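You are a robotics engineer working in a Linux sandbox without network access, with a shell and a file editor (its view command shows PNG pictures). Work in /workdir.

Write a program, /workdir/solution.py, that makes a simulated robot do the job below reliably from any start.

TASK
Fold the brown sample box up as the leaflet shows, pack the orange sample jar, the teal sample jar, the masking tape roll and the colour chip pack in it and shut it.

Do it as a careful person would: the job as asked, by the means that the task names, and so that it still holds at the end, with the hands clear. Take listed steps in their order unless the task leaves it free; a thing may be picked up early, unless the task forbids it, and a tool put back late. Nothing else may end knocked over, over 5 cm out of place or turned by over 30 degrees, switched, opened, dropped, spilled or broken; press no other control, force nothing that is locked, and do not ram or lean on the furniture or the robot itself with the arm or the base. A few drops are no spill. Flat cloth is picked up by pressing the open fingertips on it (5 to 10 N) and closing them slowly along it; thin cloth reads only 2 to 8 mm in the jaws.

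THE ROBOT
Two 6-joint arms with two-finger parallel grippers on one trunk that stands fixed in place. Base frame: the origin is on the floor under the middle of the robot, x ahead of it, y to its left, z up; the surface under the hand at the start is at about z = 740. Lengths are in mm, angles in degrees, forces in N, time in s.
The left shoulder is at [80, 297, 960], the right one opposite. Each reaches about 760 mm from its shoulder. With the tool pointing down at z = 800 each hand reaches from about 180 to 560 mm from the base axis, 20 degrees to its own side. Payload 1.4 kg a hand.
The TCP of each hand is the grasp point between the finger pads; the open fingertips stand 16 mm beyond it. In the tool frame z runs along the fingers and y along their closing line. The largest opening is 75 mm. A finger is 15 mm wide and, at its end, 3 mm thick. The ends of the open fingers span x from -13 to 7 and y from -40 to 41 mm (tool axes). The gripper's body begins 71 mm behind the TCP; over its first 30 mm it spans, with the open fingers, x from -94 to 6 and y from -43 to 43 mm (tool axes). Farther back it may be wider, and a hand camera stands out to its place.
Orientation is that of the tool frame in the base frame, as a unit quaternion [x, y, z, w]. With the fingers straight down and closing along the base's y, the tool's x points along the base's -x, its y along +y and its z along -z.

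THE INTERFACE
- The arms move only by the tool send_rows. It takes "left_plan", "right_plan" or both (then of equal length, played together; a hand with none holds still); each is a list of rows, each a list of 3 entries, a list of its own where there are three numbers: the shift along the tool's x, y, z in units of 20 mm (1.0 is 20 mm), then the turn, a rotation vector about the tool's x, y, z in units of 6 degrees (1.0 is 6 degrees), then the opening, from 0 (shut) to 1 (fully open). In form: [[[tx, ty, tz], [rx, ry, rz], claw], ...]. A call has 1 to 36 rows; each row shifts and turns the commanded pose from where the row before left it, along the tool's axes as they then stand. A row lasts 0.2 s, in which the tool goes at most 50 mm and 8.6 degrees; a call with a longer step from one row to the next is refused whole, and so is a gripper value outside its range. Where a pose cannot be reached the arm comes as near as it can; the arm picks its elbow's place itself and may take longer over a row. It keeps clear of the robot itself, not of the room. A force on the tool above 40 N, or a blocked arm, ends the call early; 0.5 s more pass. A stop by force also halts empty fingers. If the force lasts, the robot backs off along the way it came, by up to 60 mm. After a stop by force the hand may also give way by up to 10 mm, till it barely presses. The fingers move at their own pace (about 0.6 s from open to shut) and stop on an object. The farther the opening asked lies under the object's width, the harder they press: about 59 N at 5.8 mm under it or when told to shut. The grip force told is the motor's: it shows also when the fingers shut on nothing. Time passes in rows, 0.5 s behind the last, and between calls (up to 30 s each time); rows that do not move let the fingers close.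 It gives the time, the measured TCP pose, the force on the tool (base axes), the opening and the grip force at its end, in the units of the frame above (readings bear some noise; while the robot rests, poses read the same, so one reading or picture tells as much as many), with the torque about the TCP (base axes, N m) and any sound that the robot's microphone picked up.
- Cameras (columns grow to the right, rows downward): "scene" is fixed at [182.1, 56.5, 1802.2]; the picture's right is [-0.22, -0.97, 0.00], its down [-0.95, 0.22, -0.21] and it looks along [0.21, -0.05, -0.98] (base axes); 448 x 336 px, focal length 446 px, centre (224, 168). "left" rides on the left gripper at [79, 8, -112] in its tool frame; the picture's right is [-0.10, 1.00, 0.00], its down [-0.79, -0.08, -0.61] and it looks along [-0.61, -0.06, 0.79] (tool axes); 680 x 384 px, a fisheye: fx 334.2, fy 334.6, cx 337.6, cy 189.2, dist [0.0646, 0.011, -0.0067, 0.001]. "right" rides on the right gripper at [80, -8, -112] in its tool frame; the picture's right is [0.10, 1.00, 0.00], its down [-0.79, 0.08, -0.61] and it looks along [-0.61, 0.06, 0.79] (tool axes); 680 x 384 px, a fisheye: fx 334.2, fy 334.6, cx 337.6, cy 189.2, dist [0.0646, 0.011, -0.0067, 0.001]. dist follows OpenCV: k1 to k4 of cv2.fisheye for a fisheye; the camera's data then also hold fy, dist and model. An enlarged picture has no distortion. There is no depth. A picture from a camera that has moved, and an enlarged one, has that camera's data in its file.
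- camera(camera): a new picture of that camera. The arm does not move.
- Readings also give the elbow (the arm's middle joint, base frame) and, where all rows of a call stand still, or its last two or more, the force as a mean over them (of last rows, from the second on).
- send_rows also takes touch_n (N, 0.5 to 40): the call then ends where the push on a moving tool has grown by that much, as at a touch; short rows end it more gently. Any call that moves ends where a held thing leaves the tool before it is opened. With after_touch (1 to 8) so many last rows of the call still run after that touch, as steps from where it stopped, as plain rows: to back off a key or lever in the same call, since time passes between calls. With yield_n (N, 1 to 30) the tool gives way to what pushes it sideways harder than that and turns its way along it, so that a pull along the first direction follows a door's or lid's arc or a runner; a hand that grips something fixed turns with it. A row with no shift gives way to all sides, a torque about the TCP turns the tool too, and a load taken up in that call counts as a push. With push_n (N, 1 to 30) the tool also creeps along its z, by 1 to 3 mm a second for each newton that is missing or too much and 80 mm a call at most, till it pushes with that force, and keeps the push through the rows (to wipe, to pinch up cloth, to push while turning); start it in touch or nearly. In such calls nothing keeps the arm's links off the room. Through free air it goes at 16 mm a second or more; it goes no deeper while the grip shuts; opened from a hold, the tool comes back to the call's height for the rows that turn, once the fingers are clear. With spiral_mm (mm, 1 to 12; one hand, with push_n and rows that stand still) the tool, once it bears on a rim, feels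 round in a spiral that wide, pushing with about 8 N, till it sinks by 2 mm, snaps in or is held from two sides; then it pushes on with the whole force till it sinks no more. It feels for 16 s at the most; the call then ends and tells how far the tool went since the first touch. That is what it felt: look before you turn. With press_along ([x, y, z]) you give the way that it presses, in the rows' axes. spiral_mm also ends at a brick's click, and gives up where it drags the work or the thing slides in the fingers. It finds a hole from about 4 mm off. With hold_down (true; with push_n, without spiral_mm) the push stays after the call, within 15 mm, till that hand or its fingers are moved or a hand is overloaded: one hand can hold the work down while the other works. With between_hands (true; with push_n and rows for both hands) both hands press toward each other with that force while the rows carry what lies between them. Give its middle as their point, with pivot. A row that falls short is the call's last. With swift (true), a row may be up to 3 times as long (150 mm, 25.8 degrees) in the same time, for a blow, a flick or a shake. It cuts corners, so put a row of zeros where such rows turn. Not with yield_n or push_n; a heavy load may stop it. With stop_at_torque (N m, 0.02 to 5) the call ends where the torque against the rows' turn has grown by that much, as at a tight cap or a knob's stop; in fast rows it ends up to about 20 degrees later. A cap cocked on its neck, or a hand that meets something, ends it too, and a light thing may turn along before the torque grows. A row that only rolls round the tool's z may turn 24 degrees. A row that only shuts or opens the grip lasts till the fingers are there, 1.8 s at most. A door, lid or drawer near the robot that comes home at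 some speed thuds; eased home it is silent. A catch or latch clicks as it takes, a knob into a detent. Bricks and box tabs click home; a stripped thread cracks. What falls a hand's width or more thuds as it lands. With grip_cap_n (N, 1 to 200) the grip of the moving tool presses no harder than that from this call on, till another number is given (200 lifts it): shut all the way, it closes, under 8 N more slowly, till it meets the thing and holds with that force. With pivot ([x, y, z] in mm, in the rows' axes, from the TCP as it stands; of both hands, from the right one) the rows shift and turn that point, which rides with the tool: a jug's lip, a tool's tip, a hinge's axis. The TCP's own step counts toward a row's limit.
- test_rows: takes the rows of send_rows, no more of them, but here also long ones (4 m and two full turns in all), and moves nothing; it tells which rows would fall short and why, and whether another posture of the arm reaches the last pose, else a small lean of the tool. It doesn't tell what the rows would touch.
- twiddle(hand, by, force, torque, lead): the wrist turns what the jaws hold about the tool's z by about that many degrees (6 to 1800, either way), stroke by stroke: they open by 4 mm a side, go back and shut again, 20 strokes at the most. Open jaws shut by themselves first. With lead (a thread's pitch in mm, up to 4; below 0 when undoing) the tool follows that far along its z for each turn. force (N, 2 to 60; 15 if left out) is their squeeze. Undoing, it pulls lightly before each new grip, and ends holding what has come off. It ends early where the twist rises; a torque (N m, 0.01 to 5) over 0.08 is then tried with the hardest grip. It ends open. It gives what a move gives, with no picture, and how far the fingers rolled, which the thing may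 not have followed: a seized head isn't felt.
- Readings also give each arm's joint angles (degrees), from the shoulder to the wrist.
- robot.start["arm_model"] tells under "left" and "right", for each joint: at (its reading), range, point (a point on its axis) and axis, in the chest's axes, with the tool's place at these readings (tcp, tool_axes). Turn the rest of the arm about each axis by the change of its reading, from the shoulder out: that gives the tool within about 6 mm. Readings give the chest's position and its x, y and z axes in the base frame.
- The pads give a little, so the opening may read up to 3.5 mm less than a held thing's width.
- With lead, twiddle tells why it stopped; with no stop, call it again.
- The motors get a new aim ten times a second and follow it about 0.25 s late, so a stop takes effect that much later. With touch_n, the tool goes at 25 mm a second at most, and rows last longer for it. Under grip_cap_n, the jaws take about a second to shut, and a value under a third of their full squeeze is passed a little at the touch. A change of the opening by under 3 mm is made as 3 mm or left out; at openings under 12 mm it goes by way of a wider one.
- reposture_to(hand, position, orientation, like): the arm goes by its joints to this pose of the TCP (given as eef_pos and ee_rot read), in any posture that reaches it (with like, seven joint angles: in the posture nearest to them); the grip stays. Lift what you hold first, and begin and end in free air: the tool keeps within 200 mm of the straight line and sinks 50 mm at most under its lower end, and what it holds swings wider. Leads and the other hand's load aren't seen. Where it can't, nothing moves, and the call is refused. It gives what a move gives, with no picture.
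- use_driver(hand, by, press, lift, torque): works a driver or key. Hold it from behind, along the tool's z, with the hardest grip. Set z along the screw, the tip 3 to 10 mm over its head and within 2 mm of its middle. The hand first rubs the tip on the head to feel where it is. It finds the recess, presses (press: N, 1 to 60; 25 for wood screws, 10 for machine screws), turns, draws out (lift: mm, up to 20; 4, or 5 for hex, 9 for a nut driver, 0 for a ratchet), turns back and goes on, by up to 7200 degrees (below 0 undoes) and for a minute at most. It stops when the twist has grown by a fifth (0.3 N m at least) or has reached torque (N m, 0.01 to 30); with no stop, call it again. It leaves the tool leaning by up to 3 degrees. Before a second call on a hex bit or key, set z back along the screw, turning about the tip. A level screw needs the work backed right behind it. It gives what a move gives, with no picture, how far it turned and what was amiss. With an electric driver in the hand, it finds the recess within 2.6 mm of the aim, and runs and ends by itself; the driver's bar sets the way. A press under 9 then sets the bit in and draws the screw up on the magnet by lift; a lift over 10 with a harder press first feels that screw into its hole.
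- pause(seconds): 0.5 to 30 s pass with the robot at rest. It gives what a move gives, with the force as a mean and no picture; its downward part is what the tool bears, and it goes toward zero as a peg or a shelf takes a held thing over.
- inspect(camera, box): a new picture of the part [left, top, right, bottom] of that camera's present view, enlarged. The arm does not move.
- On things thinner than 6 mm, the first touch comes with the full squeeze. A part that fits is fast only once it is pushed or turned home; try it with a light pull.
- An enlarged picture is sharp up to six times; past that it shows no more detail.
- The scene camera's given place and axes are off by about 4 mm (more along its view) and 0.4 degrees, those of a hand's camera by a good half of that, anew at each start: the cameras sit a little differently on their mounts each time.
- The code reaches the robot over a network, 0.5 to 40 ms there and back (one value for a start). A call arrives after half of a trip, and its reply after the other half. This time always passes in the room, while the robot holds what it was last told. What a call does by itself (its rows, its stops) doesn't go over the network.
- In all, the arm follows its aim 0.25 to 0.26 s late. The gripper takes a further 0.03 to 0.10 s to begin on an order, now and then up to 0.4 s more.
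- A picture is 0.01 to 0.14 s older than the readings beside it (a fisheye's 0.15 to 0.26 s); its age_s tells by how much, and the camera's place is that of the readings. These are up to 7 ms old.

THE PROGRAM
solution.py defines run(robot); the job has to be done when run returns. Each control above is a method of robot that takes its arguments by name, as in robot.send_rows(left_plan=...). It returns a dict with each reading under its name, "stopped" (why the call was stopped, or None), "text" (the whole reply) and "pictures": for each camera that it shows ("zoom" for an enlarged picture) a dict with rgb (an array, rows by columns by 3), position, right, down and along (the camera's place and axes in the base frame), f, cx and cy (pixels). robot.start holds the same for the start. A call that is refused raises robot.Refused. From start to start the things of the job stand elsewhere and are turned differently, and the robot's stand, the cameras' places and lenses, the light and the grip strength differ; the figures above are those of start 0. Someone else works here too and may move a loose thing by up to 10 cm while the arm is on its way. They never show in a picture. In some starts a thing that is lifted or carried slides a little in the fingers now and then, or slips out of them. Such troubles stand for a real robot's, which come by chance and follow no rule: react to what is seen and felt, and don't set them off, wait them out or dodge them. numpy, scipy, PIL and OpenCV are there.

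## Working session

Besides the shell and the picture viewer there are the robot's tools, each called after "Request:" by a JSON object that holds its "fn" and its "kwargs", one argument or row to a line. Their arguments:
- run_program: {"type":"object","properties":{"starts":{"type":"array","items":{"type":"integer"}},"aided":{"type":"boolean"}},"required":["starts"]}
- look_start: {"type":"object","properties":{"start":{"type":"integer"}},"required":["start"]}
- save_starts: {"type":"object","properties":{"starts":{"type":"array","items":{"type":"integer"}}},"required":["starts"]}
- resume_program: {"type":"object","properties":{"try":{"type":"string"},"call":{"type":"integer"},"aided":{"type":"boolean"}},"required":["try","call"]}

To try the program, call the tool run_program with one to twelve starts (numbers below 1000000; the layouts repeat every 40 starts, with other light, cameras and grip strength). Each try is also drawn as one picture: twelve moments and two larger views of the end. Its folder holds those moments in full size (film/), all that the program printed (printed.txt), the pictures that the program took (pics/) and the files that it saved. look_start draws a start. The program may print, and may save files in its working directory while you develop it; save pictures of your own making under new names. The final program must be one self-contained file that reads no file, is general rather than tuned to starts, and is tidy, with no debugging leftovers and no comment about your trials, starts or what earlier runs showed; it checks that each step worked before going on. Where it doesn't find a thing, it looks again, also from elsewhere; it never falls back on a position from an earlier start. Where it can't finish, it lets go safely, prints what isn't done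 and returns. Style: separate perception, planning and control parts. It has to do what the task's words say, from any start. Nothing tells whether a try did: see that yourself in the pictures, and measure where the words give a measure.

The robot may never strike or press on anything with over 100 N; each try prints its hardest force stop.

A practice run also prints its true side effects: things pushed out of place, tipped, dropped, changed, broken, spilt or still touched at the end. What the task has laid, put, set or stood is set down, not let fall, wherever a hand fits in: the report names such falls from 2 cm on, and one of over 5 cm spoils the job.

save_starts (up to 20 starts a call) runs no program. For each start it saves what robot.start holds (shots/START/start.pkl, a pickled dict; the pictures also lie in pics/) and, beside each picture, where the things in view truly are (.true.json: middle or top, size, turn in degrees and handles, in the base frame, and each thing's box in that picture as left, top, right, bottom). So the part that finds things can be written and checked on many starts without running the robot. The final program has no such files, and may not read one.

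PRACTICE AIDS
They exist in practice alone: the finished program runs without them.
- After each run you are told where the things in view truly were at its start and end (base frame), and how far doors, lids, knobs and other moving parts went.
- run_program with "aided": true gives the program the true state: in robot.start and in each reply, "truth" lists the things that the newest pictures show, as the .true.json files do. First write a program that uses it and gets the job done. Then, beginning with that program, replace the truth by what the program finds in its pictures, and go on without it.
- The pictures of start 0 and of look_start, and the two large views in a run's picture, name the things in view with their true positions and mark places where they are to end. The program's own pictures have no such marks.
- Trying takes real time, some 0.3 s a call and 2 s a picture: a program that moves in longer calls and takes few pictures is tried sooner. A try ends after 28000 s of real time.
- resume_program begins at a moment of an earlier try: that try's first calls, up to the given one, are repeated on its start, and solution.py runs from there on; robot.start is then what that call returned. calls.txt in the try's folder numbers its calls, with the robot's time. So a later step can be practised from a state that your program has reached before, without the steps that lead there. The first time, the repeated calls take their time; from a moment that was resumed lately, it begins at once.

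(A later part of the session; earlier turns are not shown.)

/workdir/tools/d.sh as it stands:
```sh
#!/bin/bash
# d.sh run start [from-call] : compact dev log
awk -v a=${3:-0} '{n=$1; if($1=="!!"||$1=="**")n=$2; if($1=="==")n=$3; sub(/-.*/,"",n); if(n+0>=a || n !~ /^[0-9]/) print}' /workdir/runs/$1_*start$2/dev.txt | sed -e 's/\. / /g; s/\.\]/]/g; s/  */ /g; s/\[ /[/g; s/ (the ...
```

Request:
{"fn": "run_program", "kwargs": {
  "starts": [1,2,5,8,17,37],
  "aided": true
}}

```text
start 1: the program ran to its end; ended at 476 s after 230 calls; force stops 0; side effects: none; picture: runs/067_start1/film.png
truly, at the start (base frame, mm): brown sample box middle [389.0, -294.0, 741.0], turned -161.0 degrees; orange sample jar middle [331.0, 59.0, 759.0], turned -73.0 degrees; brown sample box inside top [390.0, -296.0, 743.0], turned -161.0 degrees; teal sample jar middle [353.0, -14.0, 759.0], turned -73.0 degrees; masking tape roll middle [417.0, 83.0, 753.0], turned -163.0 degrees; colour chip pack middle [440.0, 11.0, 753.0], turned -73.0 degrees; brown sample box front wall middle [353.0, -187.0, 741.0], turned to -0.0 degrees (shut 90.0, open 0.0); folded teal t-shirt middle [414.0, 278.0, 792.0], turned -90.0 degrees; brown sample box wall top middle [343.0, -159.0, 741.0], turned to 0.0 degrees (shut 90.0, open 0.0); brown sample box right front ear middle [241.0, -226.0, 741.0], turned to -0.0 degrees (shut 90.0, open 0.0); brown sample box inner wall middle [334.0, -131.0, 741.0], turned to 0.0 degrees (shut 90.0, open 0.0); brown sample box right side middle [277.0, -332.0, 741.0], turned to -0.0 degrees (shut 90.0, open 0.0); folded teal t-shirt middle [427.0, 277.0, 771.0], turned -89.0 degrees; folded teal t-shirt middle [418.0, 280.0, 750.0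], turned -91.0 degrees; brown sample box left front ear middle [465.0, -150.0, 741.0], turned to -0.0 degrees (shut 90.0, open 0.0); brown sample box left side middle [501.0, -256.0, 741.0], turned to 0.0 degrees (shut 90.0, open 0.0)
truly, at the end (base frame, mm): brown sample box middle [430.0, -286.0, 742.0], turned -165.0 degrees; orange sample jar middle [331.0, 59.0, 759.0], turned -73.0 degrees; brown sample box inside top [431.0, -287.0, 743.0], turned -165.0 degrees; teal sample jar middle [375.0, 7.0, 759.0], turned -73.0 degrees; masking tape roll middle [417.0, 84.0, 753.0], turned -163.0 degrees; colour chip pack middle [440.0, 11.0, 753.0], turned -73.0 degrees; brown sample box right lid wing middle [383.0, -530.0, 742.0], turned to 0.6 degrees (shut 90.0, open 0.0); brown sample box right back ear middle [344.0, -424.0, 742.0], turned to 0.1 degrees (shut 90.0, open 0.0); folded teal t-shirt middle [414.0, 278.0, 792.0], turned -90.0 degrees; folded teal t-shirt middle [427.0, 277.0, 771.0], turned -89.0 degrees; folded teal t-shirt middle [418.0, 280.0, 750.0], turned -91.0 degrees; brown sample box right side middle [316.0, -315.0, 742.0], turned to 0.6 degrees (shut 90.0, open 0.0); brown sample box lid middle [486.0, -500.0, 742.0], turned to -0.2 degrees (shut 90.0, open 0.0); brown sample box back wall middle [459.0, -395.0, 742.0], turned to 0.1 degrees (shut 90.0, open 0.0); sanding block middle [357.0, -775.0, 758.0], turned -90.0 degrees; brown sample box lid flap middle [512.0, -600.0, 742.0], turned to 0.1 degrees (shut 90.0, open 0.0)
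truly, parts that move: brown sample box front wall turns from 90 (shut) to 0 (open) degrees: -0 at the start, -0 to 0.7 on the way, 0.2 at the end; brown sample box wall top turns from 90 (shut) to 0 (open) degrees: 0 at the start, 0 to 0.1 on the way, 0.1 at the end; brown sample box right front ear turns from 90 (shut) to 0 (open) degrees: -0 at the start, -0 to 0.9 on the way, 0.9 at the end; brown sample box inner wall turns from 90 (shut) to 0 (open) degrees: 0 at the start, 0 to 0.1 on the way, 0.1 at the end; brown sample box right side turns from 90 (shut) to 0 (open) degrees: -0 at the start, -0 to 0.7 on the way, 0.6 at the end; brown sample box left front ear turns from 90 (shut) to 0 (open) degrees: -0 at the start, -27.8 to 0.5 on the way, -13.1 at the end; brown sample box left side turns from 90 (shut) to 0 (open) degrees: 0 at the start, 0 to 148.2 on the way, 86 at the end; brown sample box back wall turns from 90 (shut) to 0 (open) degrees: -0 at the start, -1.7 to 0.2 on the way, 0.1 at the end
FAILED in fold_sides the far panel would not stay up

start 2: the program crashed; ended at 783 s after 386 calls; force stops 0; side effects: sample box is still touched; picture: runs/067_start2/film.png
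truly, at the start (base frame, mm): brown sample box middle [454.0, -108.0, 741.0], turned 174.0 degrees; orange sample jar middle [427.0, 251.0, 759.0], turned -94.0 degrees; brown sample box inside top [453.0, -110.0, 743.0], turned 174.0 degrees; teal sample jar middle [422.0, 175.0, 759.0], turned -94.0 degrees; masking tape roll middle [517.0, 242.0, 753.0], turned 176.0 degrees; colour chip pack middle [512.0, 167.0, 753.0], turned -94.0 degrees; brown sample box right side middle [336.0, -95.0, 741.0], turned to 0.0 degrees (shut 90.0, open 0.0); brown sample box right front ear middle [348.0, 16.0, 741.0], turned to -0.0 degrees (shut 90.0, open 0.0); brown sample box right back ear middle [324.0, -207.0, 741.0], turned to 0.0 degrees (shut 90.0, open 0.0); picking tray middle [473.0, 209.0, 747.0], turned -94.0 degrees; brown sample box front wall middle [466.0, 5.0, 741.0], turned to -0.0 degrees (shut 90.0, open 0.0); brown sample box wall top middle [469.0, 34.0, 741.0], turned to -0.0 degrees (shut 90.0, open 0.0); brown sample box inner wall middle [472.0, 64.0, 741.0], turned to -0.0 degrees (shut 90.0, open 0.0); brown sample box back wall middle [442.0, -221.0, 741.0], turned to -0.0 degrees (shut 90.0, open 0.0); brown sample box right lid wing middle [323.0, -320.0, 741.0], turned to 0.0 degrees (shut 90.0, open 0.0); folded teal t-shirt middle [514.0, 478.0, 792.0], turned -90.0 degrees
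truly, at the end (base frame, mm): brown sample box middle [416.0, -167.0, 741.0], turned -162.0 degrees; orange sample jar middle [427.0, 251.0, 759.0], turned -94.0 degrees; brown sample box inside top [417.0, -168.0, 743.0], turned -162.0 degrees; teal sample jar middle [422.0, 175.0, 759.0], turned -94.0 degrees; masking tape roll middle [517.0, 242.0, 753.0], turned 176.0 degrees; colour chip pack middle [512.0, 167.0, 753.0], turned -94.0 degrees; brown sample box right back ear middle [383.0, -267.0, 769.0], turned to 87.0 degrees (shut 90.0, open 0.0); brown sample box back wall middle [451.0, -274.0, 741.0], turned to 0.0 degrees (shut 90.0, open 0.0); brown sample box wall top middle [390.0, -87.0, 795.0], turned to 78.5 degrees (shut 90.0, open 0.0); brown sample box left back ear middle [502.0, -228.0, 768.0], turned to 86.6 degrees (shut 90.0, open 0.0); brown sample box right side middle [329.0, -195.0, 768.0], turned to 88.6 degrees (shut 90.0, open 0.0); brown sample box inner wall middle [391.0, -91.0, 770.0], turned to 100.6 degrees (shut 90.0, open 0.0); brown sample box front wall middle [389.0, -84.0, 768.0], turned to 89.6 degrees (shut 90.0, open 0.0); brown sample box right front ear middle [331.0, -107.0, 769.0], turned to 89.6 degrees (shut 90.0, open 0.0); brown sample box left side middle [504.0, -138.0, 768.0], turned to 89.2 degrees (shut 90.0, open 0.0); brown sample box lid middle [485.0, -377.0, 742.0], turned to -0.0 degrees (shut 90.0, open 0.0)
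truly, parts that move: brown sample box right side turns from 90 (shut) to 0 (open) degrees: 0 at the start, 0 to 143.2 on the way, 88.6 at the end; brown sample box right front ear turns from 90 (shut) to 0 (open) degrees: -0 at the start, -19.5 to 144.4 on the way, 89.6 at the end; brown sample box right back ear turns from 90 (shut) to 0 (open) degrees: 0 at the start, -19.5 to 146.3 on the way, 87 at the end; brown sample box front wall turns from 90 (shut) to 0 (open) degrees: -0 at the start, -0.2 to 90.7 on the way, 89.6 at the end; brown sample box wall top turns from 90 (shut) to 0 (open) degrees: -0 at the start, -0.3 to 96.7 on the way, 78.5 at the end; brown sample box inner wall turns from 90 (shut) to 0 (open) degrees: -0 at the start, -0 to 102 on the way, 100.6 at the end; brown sample box back wall turns from 90 (shut) to 0 (open) degrees: -0 at the start, -1.2 to 0.5 on the way, 0 at the end; brown sample box right lid wing turns from 90 (shut) to 0 (open) degrees: 0 at the start, 0 to 0.4 on the way, 0.4 at the end
FAILED in lock_front the box could not be made out
Traceback (most recent call last):
  File "solution.py", line 2087, in run
    if not EXTRA and STOP is None: job.let_go()
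                                   ~~~~~~~~~~^^
  File "solution.py", line 1922, in let_go
    self.withdraw(hand)
    ~~~~~~~~~~~~~^^^^^^
  File "solution.py", line 1559, in withdraw
    raise Failure(f'the {hand} hand is caught')
<run_path>.Failure: the left hand is caught

start 5: the program ran to its end; ended at 537 s after 261 calls; force stops 0; side effects: sample box on the floor; picture: runs/067_start5/film.png
truly, at the start (base frame, mm): brown sample box middle [521.0, -169.0, 741.0], turned 167.0 degrees; orange sample jar middle [526.0, 232.0, 759.0], turned -85.0 degrees; brown sample box inside top [521.0, -171.0, 743.0], turned 167.0 degrees; teal sample jar middle [533.0, 156.0, 759.0], turned -85.0 degrees; masking tape roll middle [616.0, 238.0, 753.0], turned -175.0 degrees; colour chip pack middle [623.0, 162.0, 753.0], turned -85.0 degrees; brown sample box right side middle [406.0, -142.0, 741.0], turned to 0.0 degrees (shut 90.0, open 0.0); brown sample box right front ear middle [432.0, -32.0, 741.0], turned to -0.0 degrees (shut 90.0, open 0.0); brown sample box right back ear middle [380.0, -251.0, 741.0], turned to 0.0 degrees (shut 90.0, open 0.0); folded teal t-shirt middle [564.0, 428.0, 792.0], turned -90.0 degrees; brown sample box right lid wing middle [365.0, -363.0, 741.0], turned to 0.0 degrees (shut 90.0, open 0.0); brown sample box front wall middle [547.0, -59.0, 741.0], turned to -0.0 degrees (shut 90.0, open 0.0); brown sample box back wall middle [495.0, -279.0, 741.0], turned to -0.0 degrees (shut 90.0, open 0.0); folded teal t-shirt middle [577.0, 427.0, 771.0], turned -89.0 degrees; brown sample box wall top middle [554.0, -30.0, 741.0], turned to -0.0 degrees (shut 90.0, open 0.0); folded teal t-shirt middle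 [568.0, 430.0, 750.0], turned -91.0 degrees
truly, at the end (base frame, mm): brown sample box middle [442.0, -547.0, 2.0], turned 47.0 degrees; orange sample jar middle [526.0, 232.0, 759.0], turned -85.0 degrees; brown sample box inside top [441.0, -545.0, 3.0], turned 47.0 degrees; teal sample jar middle [533.0, 156.0, 759.0], turned -85.0 degrees; masking tape roll middle [616.0, 238.0, 753.0], turned -175.0 degrees; colour chip pack middle [623.0, 162.0, 753.0], turned -85.0 degrees; mini roller sleeve middle [417.0, -671.0, 770.0], turned -180.0 degrees; stencil brush middle [417.0, -729.0, 781.0], turned -180.0 degrees; folded teal t-shirt middle [564.0, 428.0, 792.0], turned -90.0 degrees; sanding block middle [507.0, -625.0, 758.0], turned -90.0 degrees; folded teal t-shirt middle [577.0, 427.0, 771.0], turned -89.0 degrees; folded teal t-shirt middle [568.0, 430.0, 750.0], turned -91.0 degrees; pink tape roll middle [417.0, -796.0, 749.0], turned -180.0 degrees
truly, parts that move: brown sample box right side turns from 90 (shut) to 0 (open) degrees: 0 at the start, -4.7 to 0.8 on the way, -1.5 at the end; brown sample box right front ear turns from 90 (shut) to 0 (open) degrees: -0 at the start, -0 to 0.3 on the way, 0.3 at the end; brown sample box right back ear turns from 90 (shut) to 0 (open) degrees: 0 at the start, 0 to 1.2 on the way, 1.1 at the end; brown sample box right lid wing turns from 90 (shut) to 0 (open) degrees: 0 at the start, 0 to 0.6 on the way, 0.6 at the end; brown sample box front wall turns from 90 (shut) to 0 (open) degrees: -0 at the start, -0 to 0.5 on the way, 0 at the end; brown sample box back wall turns from 90 (shut) to 0 (open) degrees: -0 at the start, -0.1 to 0.3 on the way, 0 at the end; brown sample box wall top turns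 from 90 (shut) to 0 (open) degrees: -0 at the start, -0 to -0 on the way, 0 at the end; brown sample box lid turns from 90 (shut) to 0 (open) degrees: 0 at the start, -0.1 to 0.1 on the way, -0 at the end
FAILED in fold_sides the box could not be made out

start 8: the program ran to its end; ended at 703 s after 332 calls; force stops 0; side effects: none; picture: runs/067_start8/film.png
truly, at the start (base frame, mm): brown sample box middle [350.0, -208.0, 741.0], turned -154.0 degrees; orange sample jar middle [316.0, 169.0, 759.0], turned -79.0 degrees; brown sample box inside top [351.0, -209.0, 743.0], turned -154.0 degrees; teal sample jar middle [330.0, 94.0, 759.0], turned -79.0 degrees; masking tape roll middle [404.0, 184.0, 753.0], turned -169.0 degrees; colour chip pack middle [419.0, 109.0, 753.0], turned -79.0 degrees; brown sample box wall top middle [287.0, -79.0, 741.0], turned to 0.0 degrees (shut 90.0, open 0.0); brown sample box inner wall middle [275.0, -53.0, 741.0], turned to 0.0 degrees (shut 90.0, open 0.0); brown sample box front wall middle [300.0, -106.0, 741.0], turned to -0.0 degrees (shut 90.0, open 0.0); picking tray middle [370.0, 141.0, 747.0], turned -79.0 degrees; brown sample box right front ear middle [195.0, -158.0, 741.0], turned to -0.0 degrees (shut 90.0, open 0.0); brown sample box left front ear middle [407.0, -55.0, 741.0], turned to -0.0 degrees (shut 90.0, open 0.0); brown sample box right side middle [244.0, -260.0, 741.0], turned to 0.0 degrees (shut 90.0, open 0.0); brown sample box left side middle [456.0, -156.0, 741.0], turned to 0.0 degrees (shut 90.0, open 0.0); folded teal t-shirt middle [414.0, 378.0, 792.0], turned -90.0 degrees; folded teal t-shirt middle [427.0, 377.0, 771.0], turned -89.0 degrees
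truly, at the end (base frame, mm): brown sample box middle [375.0, -208.0, 742.0], turned -167.0 degrees; orange sample jar middle [316.0, 169.0, 759.0], turned -79.0 degrees; brown sample box inside top [376.0, -210.0, 743.0], turned -167.0 degrees; teal sample jar middle [330.0, 94.0, 759.0], turned -79.0 degrees; masking tape roll middle [404.0, 184.0, 753.0], turned -169.0 degrees; colour chip pack middle [419.0, 109.0, 753.0], turned -79.0 degrees; folded teal t-shirt middle [414.0, 378.0, 792.0], turned -90.0 degrees; folded teal t-shirt middle [427.0, 377.0, 771.0], turned -89.0 degrees; brown sample box right lid wing middle [321.0, -451.0, 742.0], turned to 0.4 degrees (shut 90.0, open 0.0); folded teal t-shirt middle [418.0, 380.0, 750.0], turned -91.0 degrees; mini roller sleeve middle [267.0, -721.0, 770.0], turned 180.0 degrees; sanding block middle [357.0, -675.0, 758.0], turned -90.0 degrees; brown sample box right back ear middle [332.0, -305.0, 770.0], turned to 86.5 degrees (shut 90.0, open 0.0); brown sample box lid middle [425.0, -424.0, 741.0], turned to -0.0 degrees (shut 90.0, open 0.0); brown sample box lid flap middle [448.0, -525.0, 742.0], turned to 0.0 degrees (shut 90.0, open 0.0); stencil brush middle [267.0, -779.0, 781.0], turned 180.0 degrees
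truly, parts that move: brown sample box wall top turns from 90 (shut) to 0 (open) degrees: 0 at the start, -1.2 to 7.5 on the way, 1.4 at the end; brown sample box inner wall turns from 90 (shut) to 0 (open) degrees: 0 at the start, 0 to 42.1 on the way, 21.1 at the end; brown sample box front wall turns from 90 (shut) to 0 (open) degrees: -0 at the start, -0.5 to 88.2 on the way, 49.1 at the end; brown sample box right front ear turns from 90 (shut) to 0 (open) degrees: -0 at the start, -26.4 to 146.1 on the way, 86.8 at the end; brown sample box left front ear turns from 90 (shut) to 0 (open) degrees: -0 at the start, -30.9 to 146.5 on the way, 87.1 at the end; brown sample box right side turns from 90 (shut) to 0 (open) degrees: 0 at the start, 0 to 145.7 on the way, 87 at the end; brown sample box left side turns from 90 (shut) to 0 (open) degrees: 0 at the start, 0 to 148.9 on the way, 88.7 at the end; brown sample box right back ear turns from 90 (shut) to 0 (open) degrees: 0 at the start, -26.4 to 145.6 on the way, 86.5 at the end
FAILED in lock_front the box could not be made out

start 17: the program ran to its end; ended at 1120 s after 575 calls; force stops 5, the hardest at 40 N; side effects: none; picture: runs/067_start17/film.png
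truly, at the start (base frame, mm): brown sample box middle [404.0, -114.0, 741.0], turned -171.0 degrees; orange sample jar middle [305.0, 228.0, 759.0], turned -87.0 degrees; brown sample box inside top [404.0, -115.0, 743.0], turned -171.0 degrees; teal sample jar middle [309.0, 152.0, 759.0], turned -87.0 degrees; masking tape roll middle [395.0, 231.0, 753.0], turned -177.0 degrees; colour chip pack middle [399.0, 155.0, 753.0], turned -87.0 degrees; brown sample box right front ear middle [270.0, -21.0, 741.0], turned to -0.0 degrees (shut 90.0, open 0.0); picking tray middle [355.0, 193.0, 747.0], turned -87.0 degrees; brown sample box right side middle [287.0, -132.0, 741.0], turned to -0.0 degrees (shut 90.0, open 0.0); brown sample box front wall middle [386.0, -2.0, 741.0], turned to -0.0 degrees (shut 90.0, open 0.0); brown sample box wall top middle [382.0, 28.0, 741.0], turned to 0.0 degrees (shut 90.0, open 0.0); brown sample box inner wall middle [377.0, 57.0, 741.0], turned to 0.0 degrees (shut 90.0, open 0.0); folded teal t-shirt middle [364.0, 478.0, 792.0], turned -90.0 degrees; brown sample box right back ear middle [305.0, -243.0, 741.0], turned to 0.0 degrees (shut 90.0, open 0.0); folded teal t-shirt middle [377.0, 477.0, 771.0], turned -89.0 degrees; folded teal t-shirt middle [368.0, 480.0, 750.0], turned -91.0 degrees
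truly, at the end (base frame, mm): brown sample box middle [372.0, -176.0, 742.0], turned -176.0 degrees; orange sample jar middle [305.0, 228.0, 759.0], turned -87.0 degrees; brown sample box inside top [373.0, -178.0, 743.0], turned -176.0 degrees; teal sample jar middle [309.0, 152.0, 759.0], turned -87.0 degrees; masking tape roll middle [395.0, 231.0, 753.0], turned -177.0 degrees; colour chip pack middle [399.0, 155.0, 753.0], turned -87.0 degrees; folded teal t-shirt middle [364.0, 478.0, 792.0], turned -90.0 degrees; folded teal t-shirt middle [377.0, 477.0, 771.0], turned -89.0 degrees; folded teal t-shirt middle [368.0, 480.0, 750.0], turned -91.0 degrees; mini roller sleeve middle [217.0, -621.0, 770.0], turned 180.0 degrees; sanding block middle [306.0, -576.0, 758.0], turned -90.0 degrees; stencil brush middle [217.0, -679.0, 781.0], turned 180.0 degrees; brown sample box right lid wing middle [280.0, -408.0, 742.0], turned to 0.7 degrees (shut 90.0, open 0.0); brown sample box lid flap middle [394.0, -500.0, 742.0], turned to 0.0 degrees (shut 90.0, open 0.0); brown sample box lid middle [387.0, -397.0, 741.0], turned to 0.0 degrees (shut 90.0, open 0.0); pink tape roll middle [217.0, -746.0, 749.0], turned 180.0 degrees
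truly, parts that move: brown sample box right front ear turns from 90 (shut) to 0 (open) degrees: -0 at the start, -37 to 146.3 on the way, 86.9 at the end; brown sample box right side turns from 90 (shut) to 0 (open) degrees: -0 at the start, -0 to 149.1 on the way, 87.1 at the end; brown sample box front wall turns from 90 (shut) to 0 (open) degrees: -0 at the start, -0.1 to 63.8 on the way, 31 at the end; brown sample box wall top turns from 90 (shut) to 0 (open) degrees: 0 at the start, -0.3 to 12.5 on the way, 1.2 at the end; brown sample box inner wall turns from 90 (shut) to 0 (open) degrees: 0 at the start, 0 to 61 on the way, 32.3 at the end; brown sample box right back ear turns from 90 (shut) to 0 (open) degrees: 0 at the start, -37 to 144.1 on the way, 85 at the end; brown sample box back wall turns from 90 (shut) to 0 (open) degrees: -0 at the start, -0.7 to 1.1 on the way, -0 at the end; brown sample box right lid wing turns from 90 (shut) to 0 (open) degrees: 0 at the start, 0 to 0.8 on the way, 0.7 at the end
FAILED in lock_front the box could not be made out

start 37: the program ran to its end; ended at 746 s after 367 calls; force stops 0; side effects: none; picture: runs/067_start37/film.png
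truly, at the start (base frame, mm): brown sample box middle [344.0, -171.0, 741.0], turned -146.0 degrees; orange sample jar middle [354.0, 176.0, 759.0], turned -86.0 degrees; brown sample box inside top [345.0, -173.0, 743.0], turned -146.0 degrees; teal sample jar middle [359.0, 101.0, 759.0], turned -86.0 degrees; masking tape roll middle [444.0, 181.0, 753.0], turned -176.0 degrees; colour chip pack middle [449.0, 105.0, 753.0], turned -86.0 degrees; brown sample box front wall middle [281.0, -77.0, 741.0], turned to -0.0 degrees (shut 90.0, open 0.0); brown sample box wall top middle [264.0, -52.0, 741.0], turned to 0.0 degrees (shut 90.0, open 0.0); picking tray middle [404.0, 142.0, 747.0], turned -86.0 degrees; brown sample box right side middle [246.0, -237.0, 741.0], turned to -0.0 degrees (shut 90.0, open 0.0); brown sample box right front ear middle [183.0, -143.0, 741.0], turned to -0.0 degrees (shut 90.0, open 0.0); brown sample box inner wall middle [248.0, -28.0, 741.0], turned to 0.0 degrees (shut 90.0, open 0.0); brown sample box left side middle [442.0, -105.0, 742.0], turned to 0.0 degrees (shut 90.0, open 0.0); brown sample box left front ear middle [379.0, -12.0, 742.0], turned to -0.0 degrees (shut 90.0, open 0.0); brown sample box back wall middle [407.0, -265.0, 741.0], turned to 0.0 degrees (shut 90.0, open 0.0); brown sample box right back ear middle [308.0, -330.0, 741.0], turned to 0.0 degrees (shut 90.0, open 0.0)
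truly, at the end (base frame, mm): brown sample box middle [383.0, -228.0, 742.0], turned -180.0 degrees; orange sample jar middle [359.0, 191.0, 759.0], turned -90.0 degrees; brown sample box inside top [383.0, -230.0, 743.0], turned -180.0 degrees; teal sample jar middle [360.0, 116.0, 759.0], turned -89.0 degrees; masking tape roll middle [451.0, 194.0, 753.0], turned 180.0 degrees; colour chip pack middle [451.0, 118.0, 753.0], turned -91.0 degrees; folded teal t-shirt middle [364.0, 378.0, 792.0], turned -90.0 degrees; folded teal t-shirt middle [377.0, 377.0, 771.0], turned -89.0 degrees; folded teal t-shirt middle [368.0, 380.0, 750.0], turned -91.0 degrees; brown sample box right lid wing middle [278.0, -454.0, 742.0], turned to 0.7 degrees (shut 90.0, open 0.0); sanding block middle [307.0, -675.0, 758.0], turned -90.0 degrees; brown sample box lid flap middle [386.0, -553.0, 742.0], turned to 0.0 degrees (shut 90.0, open 0.0); brown sample box lid middle [385.0, -450.0, 741.0], turned to 0.0 degrees (shut 90.0, open 0.0); mini roller sleeve middle [217.0, -721.0, 770.0], turned 180.0 degrees; brown sample box right back ear middle [320.0, -314.0, 770.0], turned to 85.6 degrees (shut 90.0, open 0.0); brown sample box back wall middle [384.0, -342.0, 741.0], turned to -0.0 degrees (shut 90.0, open 0.0)
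truly, parts that move: brown sample box front wall turns from 90 (shut) to 0 (open) degrees: -0 at the start, -0.2 to 90.6 on the way, 51.9 at the end; brown sample box wall top turns from 90 (shut) to 0 (open) degrees: 0 at the start, -0.4 to 97.7 on the way, 56.4 at the end; brown sample box right side turns from 90 (shut) to 0 (open) degrees: -0 at the start, -0 to 144.8 on the way, 86.6 at the end; brown sample box right front ear turns from 90 (shut) to 0 (open) degrees: -0 at the start, -23.7 to 146 on the way, 86.8 at the end; brown sample box inner wall turns from 90 (shut) to 0 (open) degrees: 0 at the start, 0 to 101.6 on the way, 52.7 at the end; brown sample box left side turns from 90 (shut) to 0 (open) degrees: 0 at the start, 0 to 148 on the way, 88.4 at the end; brown sample box left front ear turns from 90 (shut) to 0 (open) degrees: -0 at the start, -27.8 to 146.1 on the way, 86.8 at the end; brown sample box back wall turns from 90 (shut) to 0 (open) degrees: 0 at the start, -0.8 to 0.3 on the way, -0 at the end
FAILED in lock_front the box could not be made out
```

```bash
cd /workdir; echo "--- 1"; W=160 tools/d.sh 067 1 | head -48 | tail -30; echo "--- 5"; W=160 tools/d.sh 067 5 | grep -v seeW | head -46
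```

```text
--- 1
16 cal right 5 [1.1 -0.8 1.6 3.5 0.1 -1 2.5 -0.5 -5.2 -0.3 0.2 0.1] err [-21.1 2.8 0.5]
table edge 180.0 right -735.0 tray [375.4 44.7] [175.7 231.5] [388.0, 37.0, 747.0]
42 cal right 12 [0.8 -0.2 1.1 3.8 -0.2 -1.5 3.1 -0.9 -4.9 -0.5 -0 0.1] err [-20.1 2.6 0.6]
61 cal left 6 [1.3 -1.2 2.7 -0.9 0.8 -1.9 -0.1 -2.3 -1.8 -0.2 0.2 0.2] err [-14.7 -1.1 -1.1]
65 see 0.89 [369 -292 20] err [-20.1 2.1 0.9] 
== CK 66 t 137 next fold_sides real 136
66-80 crease far room 21 cost 0 al 0.91/74 [-0.5 -1 -0.8 -0.7] 
83 see 0.86 [367 -294 19] err [-21.1 3.3 1.3] far 2/3(0.9) ffe -1/0(0.8) fbe 1/0(0.9) sh 0.96
83-97 crease far room 21 cost 0 al 0.94/68 [0.1 -1.1 -1 -0.6] 
100 see 0.86 [369 -294 19] err [-22 4.2 1.1] far 17/17(1.1) ffe -1/0(0.9) fbe -1/0(1.6) sh 0.96
100-117 stand far 148 room 14 cost 0 al 0.96/93 [3.3 -1.1 -1.5 -0.5] 
120 see 0.84 [378 -294 18] err [-21.3 2.5 1.1] far -6/88(0.7) ffe 3/-13(1.3) fbe 17/-13(0.9) sh 0.67
120-131 crease far room 22 cost 0 al 0.49/75 [1 0.3 -0.6 0 ] 
134 see 0.76 [392 -292 17] err [-17.7 1.4 0.1] far 37/88(1.1) ffe 14/-13(1.8) fbe 22/-13(2.2) sh 0.58
134-152 stand far 148 room 17 cost 0 al 0.60/113 [3.2 0.9 -2 -0 ] 
155 see 0.84 [388 -289 17] err [-20.9 1.9 0.7] far -9/88(0.7) ffe 3/-13(1.2) fbe 16/-13(0.8) sh 0.68
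155-169 crease far room 24 cost 0 al 0.49/73 [1.6 0.4 -0.6 0 ] 
172 see 0.74 [403 -286 16] err [-18.2 2.7 1 ] far 39/88(1.3) ffe 12/-13(2.0) fbe 22/-13(2.4) sh 0.61
172-188 stand far 148 room 18 cost 0 al 0.65/96 [5.5 0.8 -1.6 0 ] 
191 see 0.85 [401 -285 16] err [-20 2.9 0.7] far -8/88(0.7) ffe 4/-13(1.3) fbe 16/-13(0.8) sh 0.68
191-205 crease far room 25 cost 0 al 0.49/74 [1.5 0.7 -0.5 -0.1] 
208 see 0.75 [411 -281 15] err [-20.4 5 1.4] far 26/88(1.6) ffe 8/-13(2.0) fbe 16/-13(12.0) sh 0.68
208-226 stand far 148 room 18 cost 0 al 0.66/75 [6.8 -1 -2.6 0.1] 
229 see 0.83 [412 -282 15] err [-18.4 3.9 0.4] far -5/86(0.7) ffe 4/-13(1.3) fbe 16/-13(0.9) sh 0.63
FAILED in fold_sides the far panel would not stay up
--- 5
16 cal right 5 [-0.1 -0.5 1.4 2.6 0.6 -1.7 -1.1 2.3 0.9 0 0.1 0.1] err [-15.5 -4.8 -1.3]
table edge 325.0 right -590.0 tray [576.2 190.4] [181.2 219.2] None
19-29 drag [450 -220 -14] room 20 cost 0 al 0.88/118 [3.7 4.6 2.2 0.3] 
32 see 0.97 [459 -214 -14] err [-16.4 -7.5 -1.4] near -0/0(1.0) far -0/0(0.8) 
54 cal right 12 [-0.8 -0 0.8 2.8 0.2 -2.2 -0.7 2.1 1.2 -0.1 -0 -0.1] err [-14.9 -6.5 -1.4]
76 cal left 7 [1.1 0.9 -0.5 2.3 1.3 0.3 -0.5 -1 0.5 -0.4 0.2 0 ] err [-14.6 -7.4 -1.2]
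80 see 0.97 [461 -214 -14] err [-14.2 -7.3 -1.2] 
== CK 81 t 175 next fold_sides real 175
81-94 crease far room 9 cost 0 al 0.82/88 [4.1 5.8 -0 0.4] 
97 see 0.94 [471 -212 -13] err [-13.6 -8.7 -1.7] far 15/16(1.1) ffe 1/0(0.8) fbe 0/0(12.0) sh 0.95
97-113 stand far 148 room 12 cost 5 al 0.85/89 [4.8 6.9 -0 0.8] 
116 see 0.81 [488 -199 -12] err [-11.7 -6.5 -0.9] far 87/88(0.4) ffe 1/-13(12.0) fbe -3/-13(0.7) sh 0.73
116-130 carry [420 -230 0] room 14 cost 3 al 0.82/142 [2.1 3.6 -0.7 0.3] 
133 see 0.79 [418 -223 1] err [-17.3 -5.4 -1.3] near -1/1(1.3) far 87/86(0.7) 
133-146 crease near room 16 cost 0 al 0.77/69 [-1.1 1.8 -1 -0.2] 
149 see 0.79 [409 -214 7] err [-17.6 -5.1 -1.1] near 0/-2(1.8) nfe 3/0(2.1) nbe 2/1(3.9) sh 0.93
149-162 crease near room 16 cost 0 al 0.75/67 [0 1.8 0.4 -0.4] 
165 see 0.48 WEAK [389 -219 5] err [-18 -3.8 -1 ] near 62/-2(0.6) nfe 3/0(0.8) nbe 0/1(0.7) sh 0.18
165-178 crease near room 16 cost 0 al 0.76/60 [-0.5 1.1 1.1 -0.6] 
181 see 0.92 [380 -227 2] err [-15.3 -6.2 -1.4] near -4/-2(2.1) nfe -1/0(1.4) nbe -2/1(2.7) sh 0.93
181-193 crease near room 10 cost 0 al 0.77/68 [-3.2 0.5 1.3 -0 ] 
196 see 0.89 [375 -233 -4] err [-17.2 -4.1 -1 ] near 1/-2(1.2) nfe 1/0(1.6) nbe 2/1(1.5) sh 0.93
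196-209 crease near room 8 cost 0 al 0.61/57 [1.7 -0.1 1.2 -0.1] 
212 see 0.88 [363 -243 -10] err [-17 -5.8 -1.2] near 0/-2(1.3) nfe 2/0(1.6) nbe 2/1(1.4) sh 0.94
212-226 crease near room 6 cost 0 al 0.75/57 [-0 -11.3 1.9 0.2] 
229 see 0.81 [356 -249 -14] err [-16.1 -6.9 -0.6] near 0/-2(2.0) nfe -1/0(1.6) nbe -0/1(1.9) sh 0.90
 !! 242 heard: thud, thud
229-242 crease near room 4 cost 0 al 0.69/57 [-0.9 -10.6 2 -0.5] 
245 see 0.00 WEAK [333 -260 -8] err [-109.1 286.6 125.1] near 12/-2(11.8) nfe -1/0(9.5) nbe -0/1(12.0) sh 0.00
248 see 0.01 WEAK [371 -288 -21] err [-70.6 258.6 112.5] near 20/-2(11.9) nfe -2/0(11.7) nbe -0/1(12.0) sh 0.00
254 see 0.02 WEAK [223 -337 2] err [-219.4 209.6 135.4] near 35/-2(11.8) nfe -3/0(10.0) nbe -0/1(12.0) sh 0.03
257 see 0.09 WEAK [232 -355 -0] err [-210.2 192.4 133 ] near 32/-2(12.0) nfe -1/0(11.6) nbe -0/1(12.0) sh 0.21
260 see 0.01 WEAK [237 -311 2] err [-204.9 235.6 135.3] near 44/-2(11.5) nfe -1/0(12.0) nbe 1/1(10.4) sh 0.03
FAILED in fold_sides the box could not be made out
```

```bash
cd /workdir && for s in 2 8 37; do echo "--- $s"; W=160 tools/d.sh 067 $s | grep -v seeW | sed -n '/next raise_front/,$p' | head -17; done; echo "--- 17";  W=160 tools/d.sh 067 17 | grep -v seeW | sed -n '/next fold_sides/,$p' | head -30
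```

```text
--- 2
== CK 328 t 698 next raise_front real 844
328-337 pin room 34 cost 0 al 0.91/179 [-1.9 3.1 -0.5 0.6] 
340 see 0.87 [411 -167 18] err [-6.3 -1.2 0.5] 
340-352 raise_front room 16 cost 0 al 0.46/98 [1.1 2.9 -0.9 0.6] 
355 see 0.91 [411 -170 18] err [-4.9 -4.4 0.4] front 51/51(0.5) inner 18/20(1.2) nfe 85/86(0.9) ffe 83/86(0.6) sh 0.82
== CK 356 t 750 next lock_front real 917
 !! 372 row 1 (left): heldleft
356-377 roll_over room 11 cost 0 al 0.60/109 [3.4 5.7 1.3 0.1] 
FAILED in lock_front the box could not be made out
 !! 380 left REACH: row 4 (row 4: the arm would meet the other arm; short by 10.0 mm and 0.0 degrees)
 !! 383 left REACH: row 1 (row 1: the arm would meet the other arm; short by 25.0 mm and 1.0 degrees)
 !! 386 left REACH: row 1 (row 1: the arm would meet the other arm; short by 25.0 mm and 1.0 degrees)
--- 8
== CK 281 t 604 next raise_front real 840
281-289 pin room 39 cost 0 al 0.84/187 [-2.7 2.5 -0.4 0.5] 
293 see 0.80 [380 -207 13] err [3.7 -2.4 -0 ] 
293-305 raise_front room 12 cost 0 al 0.48/98 [0.5 4.6 -1.4 1 ] 
308 see 0.80 [379 -208 13] err [4 -3 -0.1] front 50/50(0.4) inner 22/21(1.1) nfe 88/87(0.7) ffe 85/90(0.6) sh 0.55
== CK 309 t 657 next lock_front real 918
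312 al 0.22/117 [1.5 1.3 0.3 -0.1]
315 see 0.53 WEAK [381 -206 13] err [6.1 -0.7 0.1] 
318 see 0.42 WEAK [378 -203 13] err [2.7 1.7 0.1] 
321 see 0.41 WEAK [380 -207 14] err [4.6 -1.6 0.5] 
324 see 0.53 WEAK [381 -206 13] err [6.2 -0.8 0.1] 
327 see 0.52 WEAK [381 -206 13] err [6.2 -0.7 0.1] 
FAILED in lock_front the box could not be made out
--- 37
== CK 308 t 645 next raise_front real 940
308-316 pin room 43 cost 0 al 0.77/202 [-1.5 2.2 -0.6 0.4] 
320 see 0.77 [383 -231 0] err [-0.9 -7.2 0.1] 
320-332 raise_front room 43 cost 0 al 0.76/100 [-0.8 1 -3.3 0.9] 
335 see 0.87 [384 -229 -0] err [-0.3 -5 -0.2] front 50/51(0.7) inner 24/21(1.3) nfe 82/87(1.4) ffe 85/90(1.3) sh 0.76
== CK 336 t 698 next lock_front real 1013
 !! 347 row 4 (left): heldleft
336-357 roll_over room 11 cost 0 al 0.63/107 [-3.1 0.3 -2.2 0.1] 
FAILED in lock_front the box could not be made out
--- 17
== CK 74 t 166 next fold_sides real 157
74-86 crease far room 17 cost 0 al 0.97/87 [1.2 0.9 -0.5 -0.1] 
89 see 0.86 [409 -113 9] err [-0.7 -3.3 0.2] far 18/18(1.0) ffe -0/-0(1.1) fbe 1/0(1.9) sh 0.71
89-107 stand far 148 room 16 cost 0 al 0.97/89 [1.1 2.1 -0.4 0.1] 
110 see 0.98 [413 -103 9] err [-2.4 -3.9 -0.1] far 87/88(0.3) ffe -13/-13(0.8) fbe -14/-13(1.0) sh 0.98
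110-124 carry [370 -160 5] room 13 cost 0 al 0.83/170 [2 2.5 -0.6 0.5] 
127 see 0.87 [368 -156 6] err [-3.1 -2.5 -0.2] near 0/1(1.2) far 87/86(0.4) 
 !! 136 row 1 (right): force at 40 N
127-139 crease near room 6 cost 0 al 0.84/80 [2 1.1 0.2 0 ] STOPPED
143 see 0.80 [372 -156 6] err [-3 -3.7 -0.1] near 1/1(1.3) nfe -0/0(1.0) nbe 2/0(0.9) sh 0.96
143-157 crease near room 8 cost 0 al 0.85/79 [2 0.3 0.4 0 ] 
160 see 0.80 [375 -155 6] err [-3 -3.8 0.2] near 5/4(1.2) nfe -0/0(1.0) nbe 2/0(0.9) sh 0.96
 !! 165 row 2 (right): force at 40 N
160-168 crease near room 10 cost 0 al 0.87/80 [1.6 1.5 0.2 0.2] STOPPED
172 see 0.81 [375 -155 6] err [-2.9 -3.9 0.2] near 5/4(1.2) nfe -0/0(1.0) nbe 2/0(0.9) sh 0.97
172-186 crease near room 9 cost 0 al 0.87/81 [2.2 0.7 0.3 0 ] 
189 see 0.79 [376 -154 7] err [-3 -3.5 0.5] near 7/6(1.1) nfe -0/0(1.0) nbe 2/0(0.9) sh 0.96
189-202 crease near room 10 cost 0 al 0.88/79 [1.8 0.9 0.4 0.1] 
205 see 0.80 [376 -154 7] err [-3.1 -4.2 0.6] near 11/11(1.1) nfe -0/0(0.9) nbe 2/0(0.8) sh 0.96
 !! 215 row 1 (right): force at 40 N
205-218 crease near room 10 cost 0 al 0.90/80 [2 0.9 0.4 0.2] STOPPED
222 see 0.78 [385 -153 7] err [-3.2 -4.3 -0.2] near 12/12(1.0) nfe -1/0(0.9) nbe 2/0(0.8) sh 0.97
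 !! 233 row 1 (right): force at 40 N
222-236 stand near 148 room 11 cost 7 al 0.88/79 [1.9 0.7 0.2 0.3] STOPPED
240 see 0.83 [388 -152 7] err [-1.3 -2.7 -0.2] near 13/14(0.7) nfe 1/0(0.6) nbe -4/0(2.3) sh 0.88
240-257 stand near 148 room 12 cost 7 al 0.97/73 [-2.4 1.2 1 0.3] 
260 see 0.86 [375 -157 7] err [-0.5 -1.7 -0.3] near 69/71(0.2) nfe 0/0(0.3) nbe 1/0(0.4) sh 0.94
260-273 overfold near 148 room 14 cost 2 al 0.87/100 [0.3 1.7 -1.6 0.5] 
276 see 0.75 [375 -159 7] err [-0.6 -3.6 -0.2] near 87/89(0.3) nfe -14/-14(0.4) nbe -1/-14(1.3) sh 0.75
== CK 277 t 554 next fold_ears real 724
```

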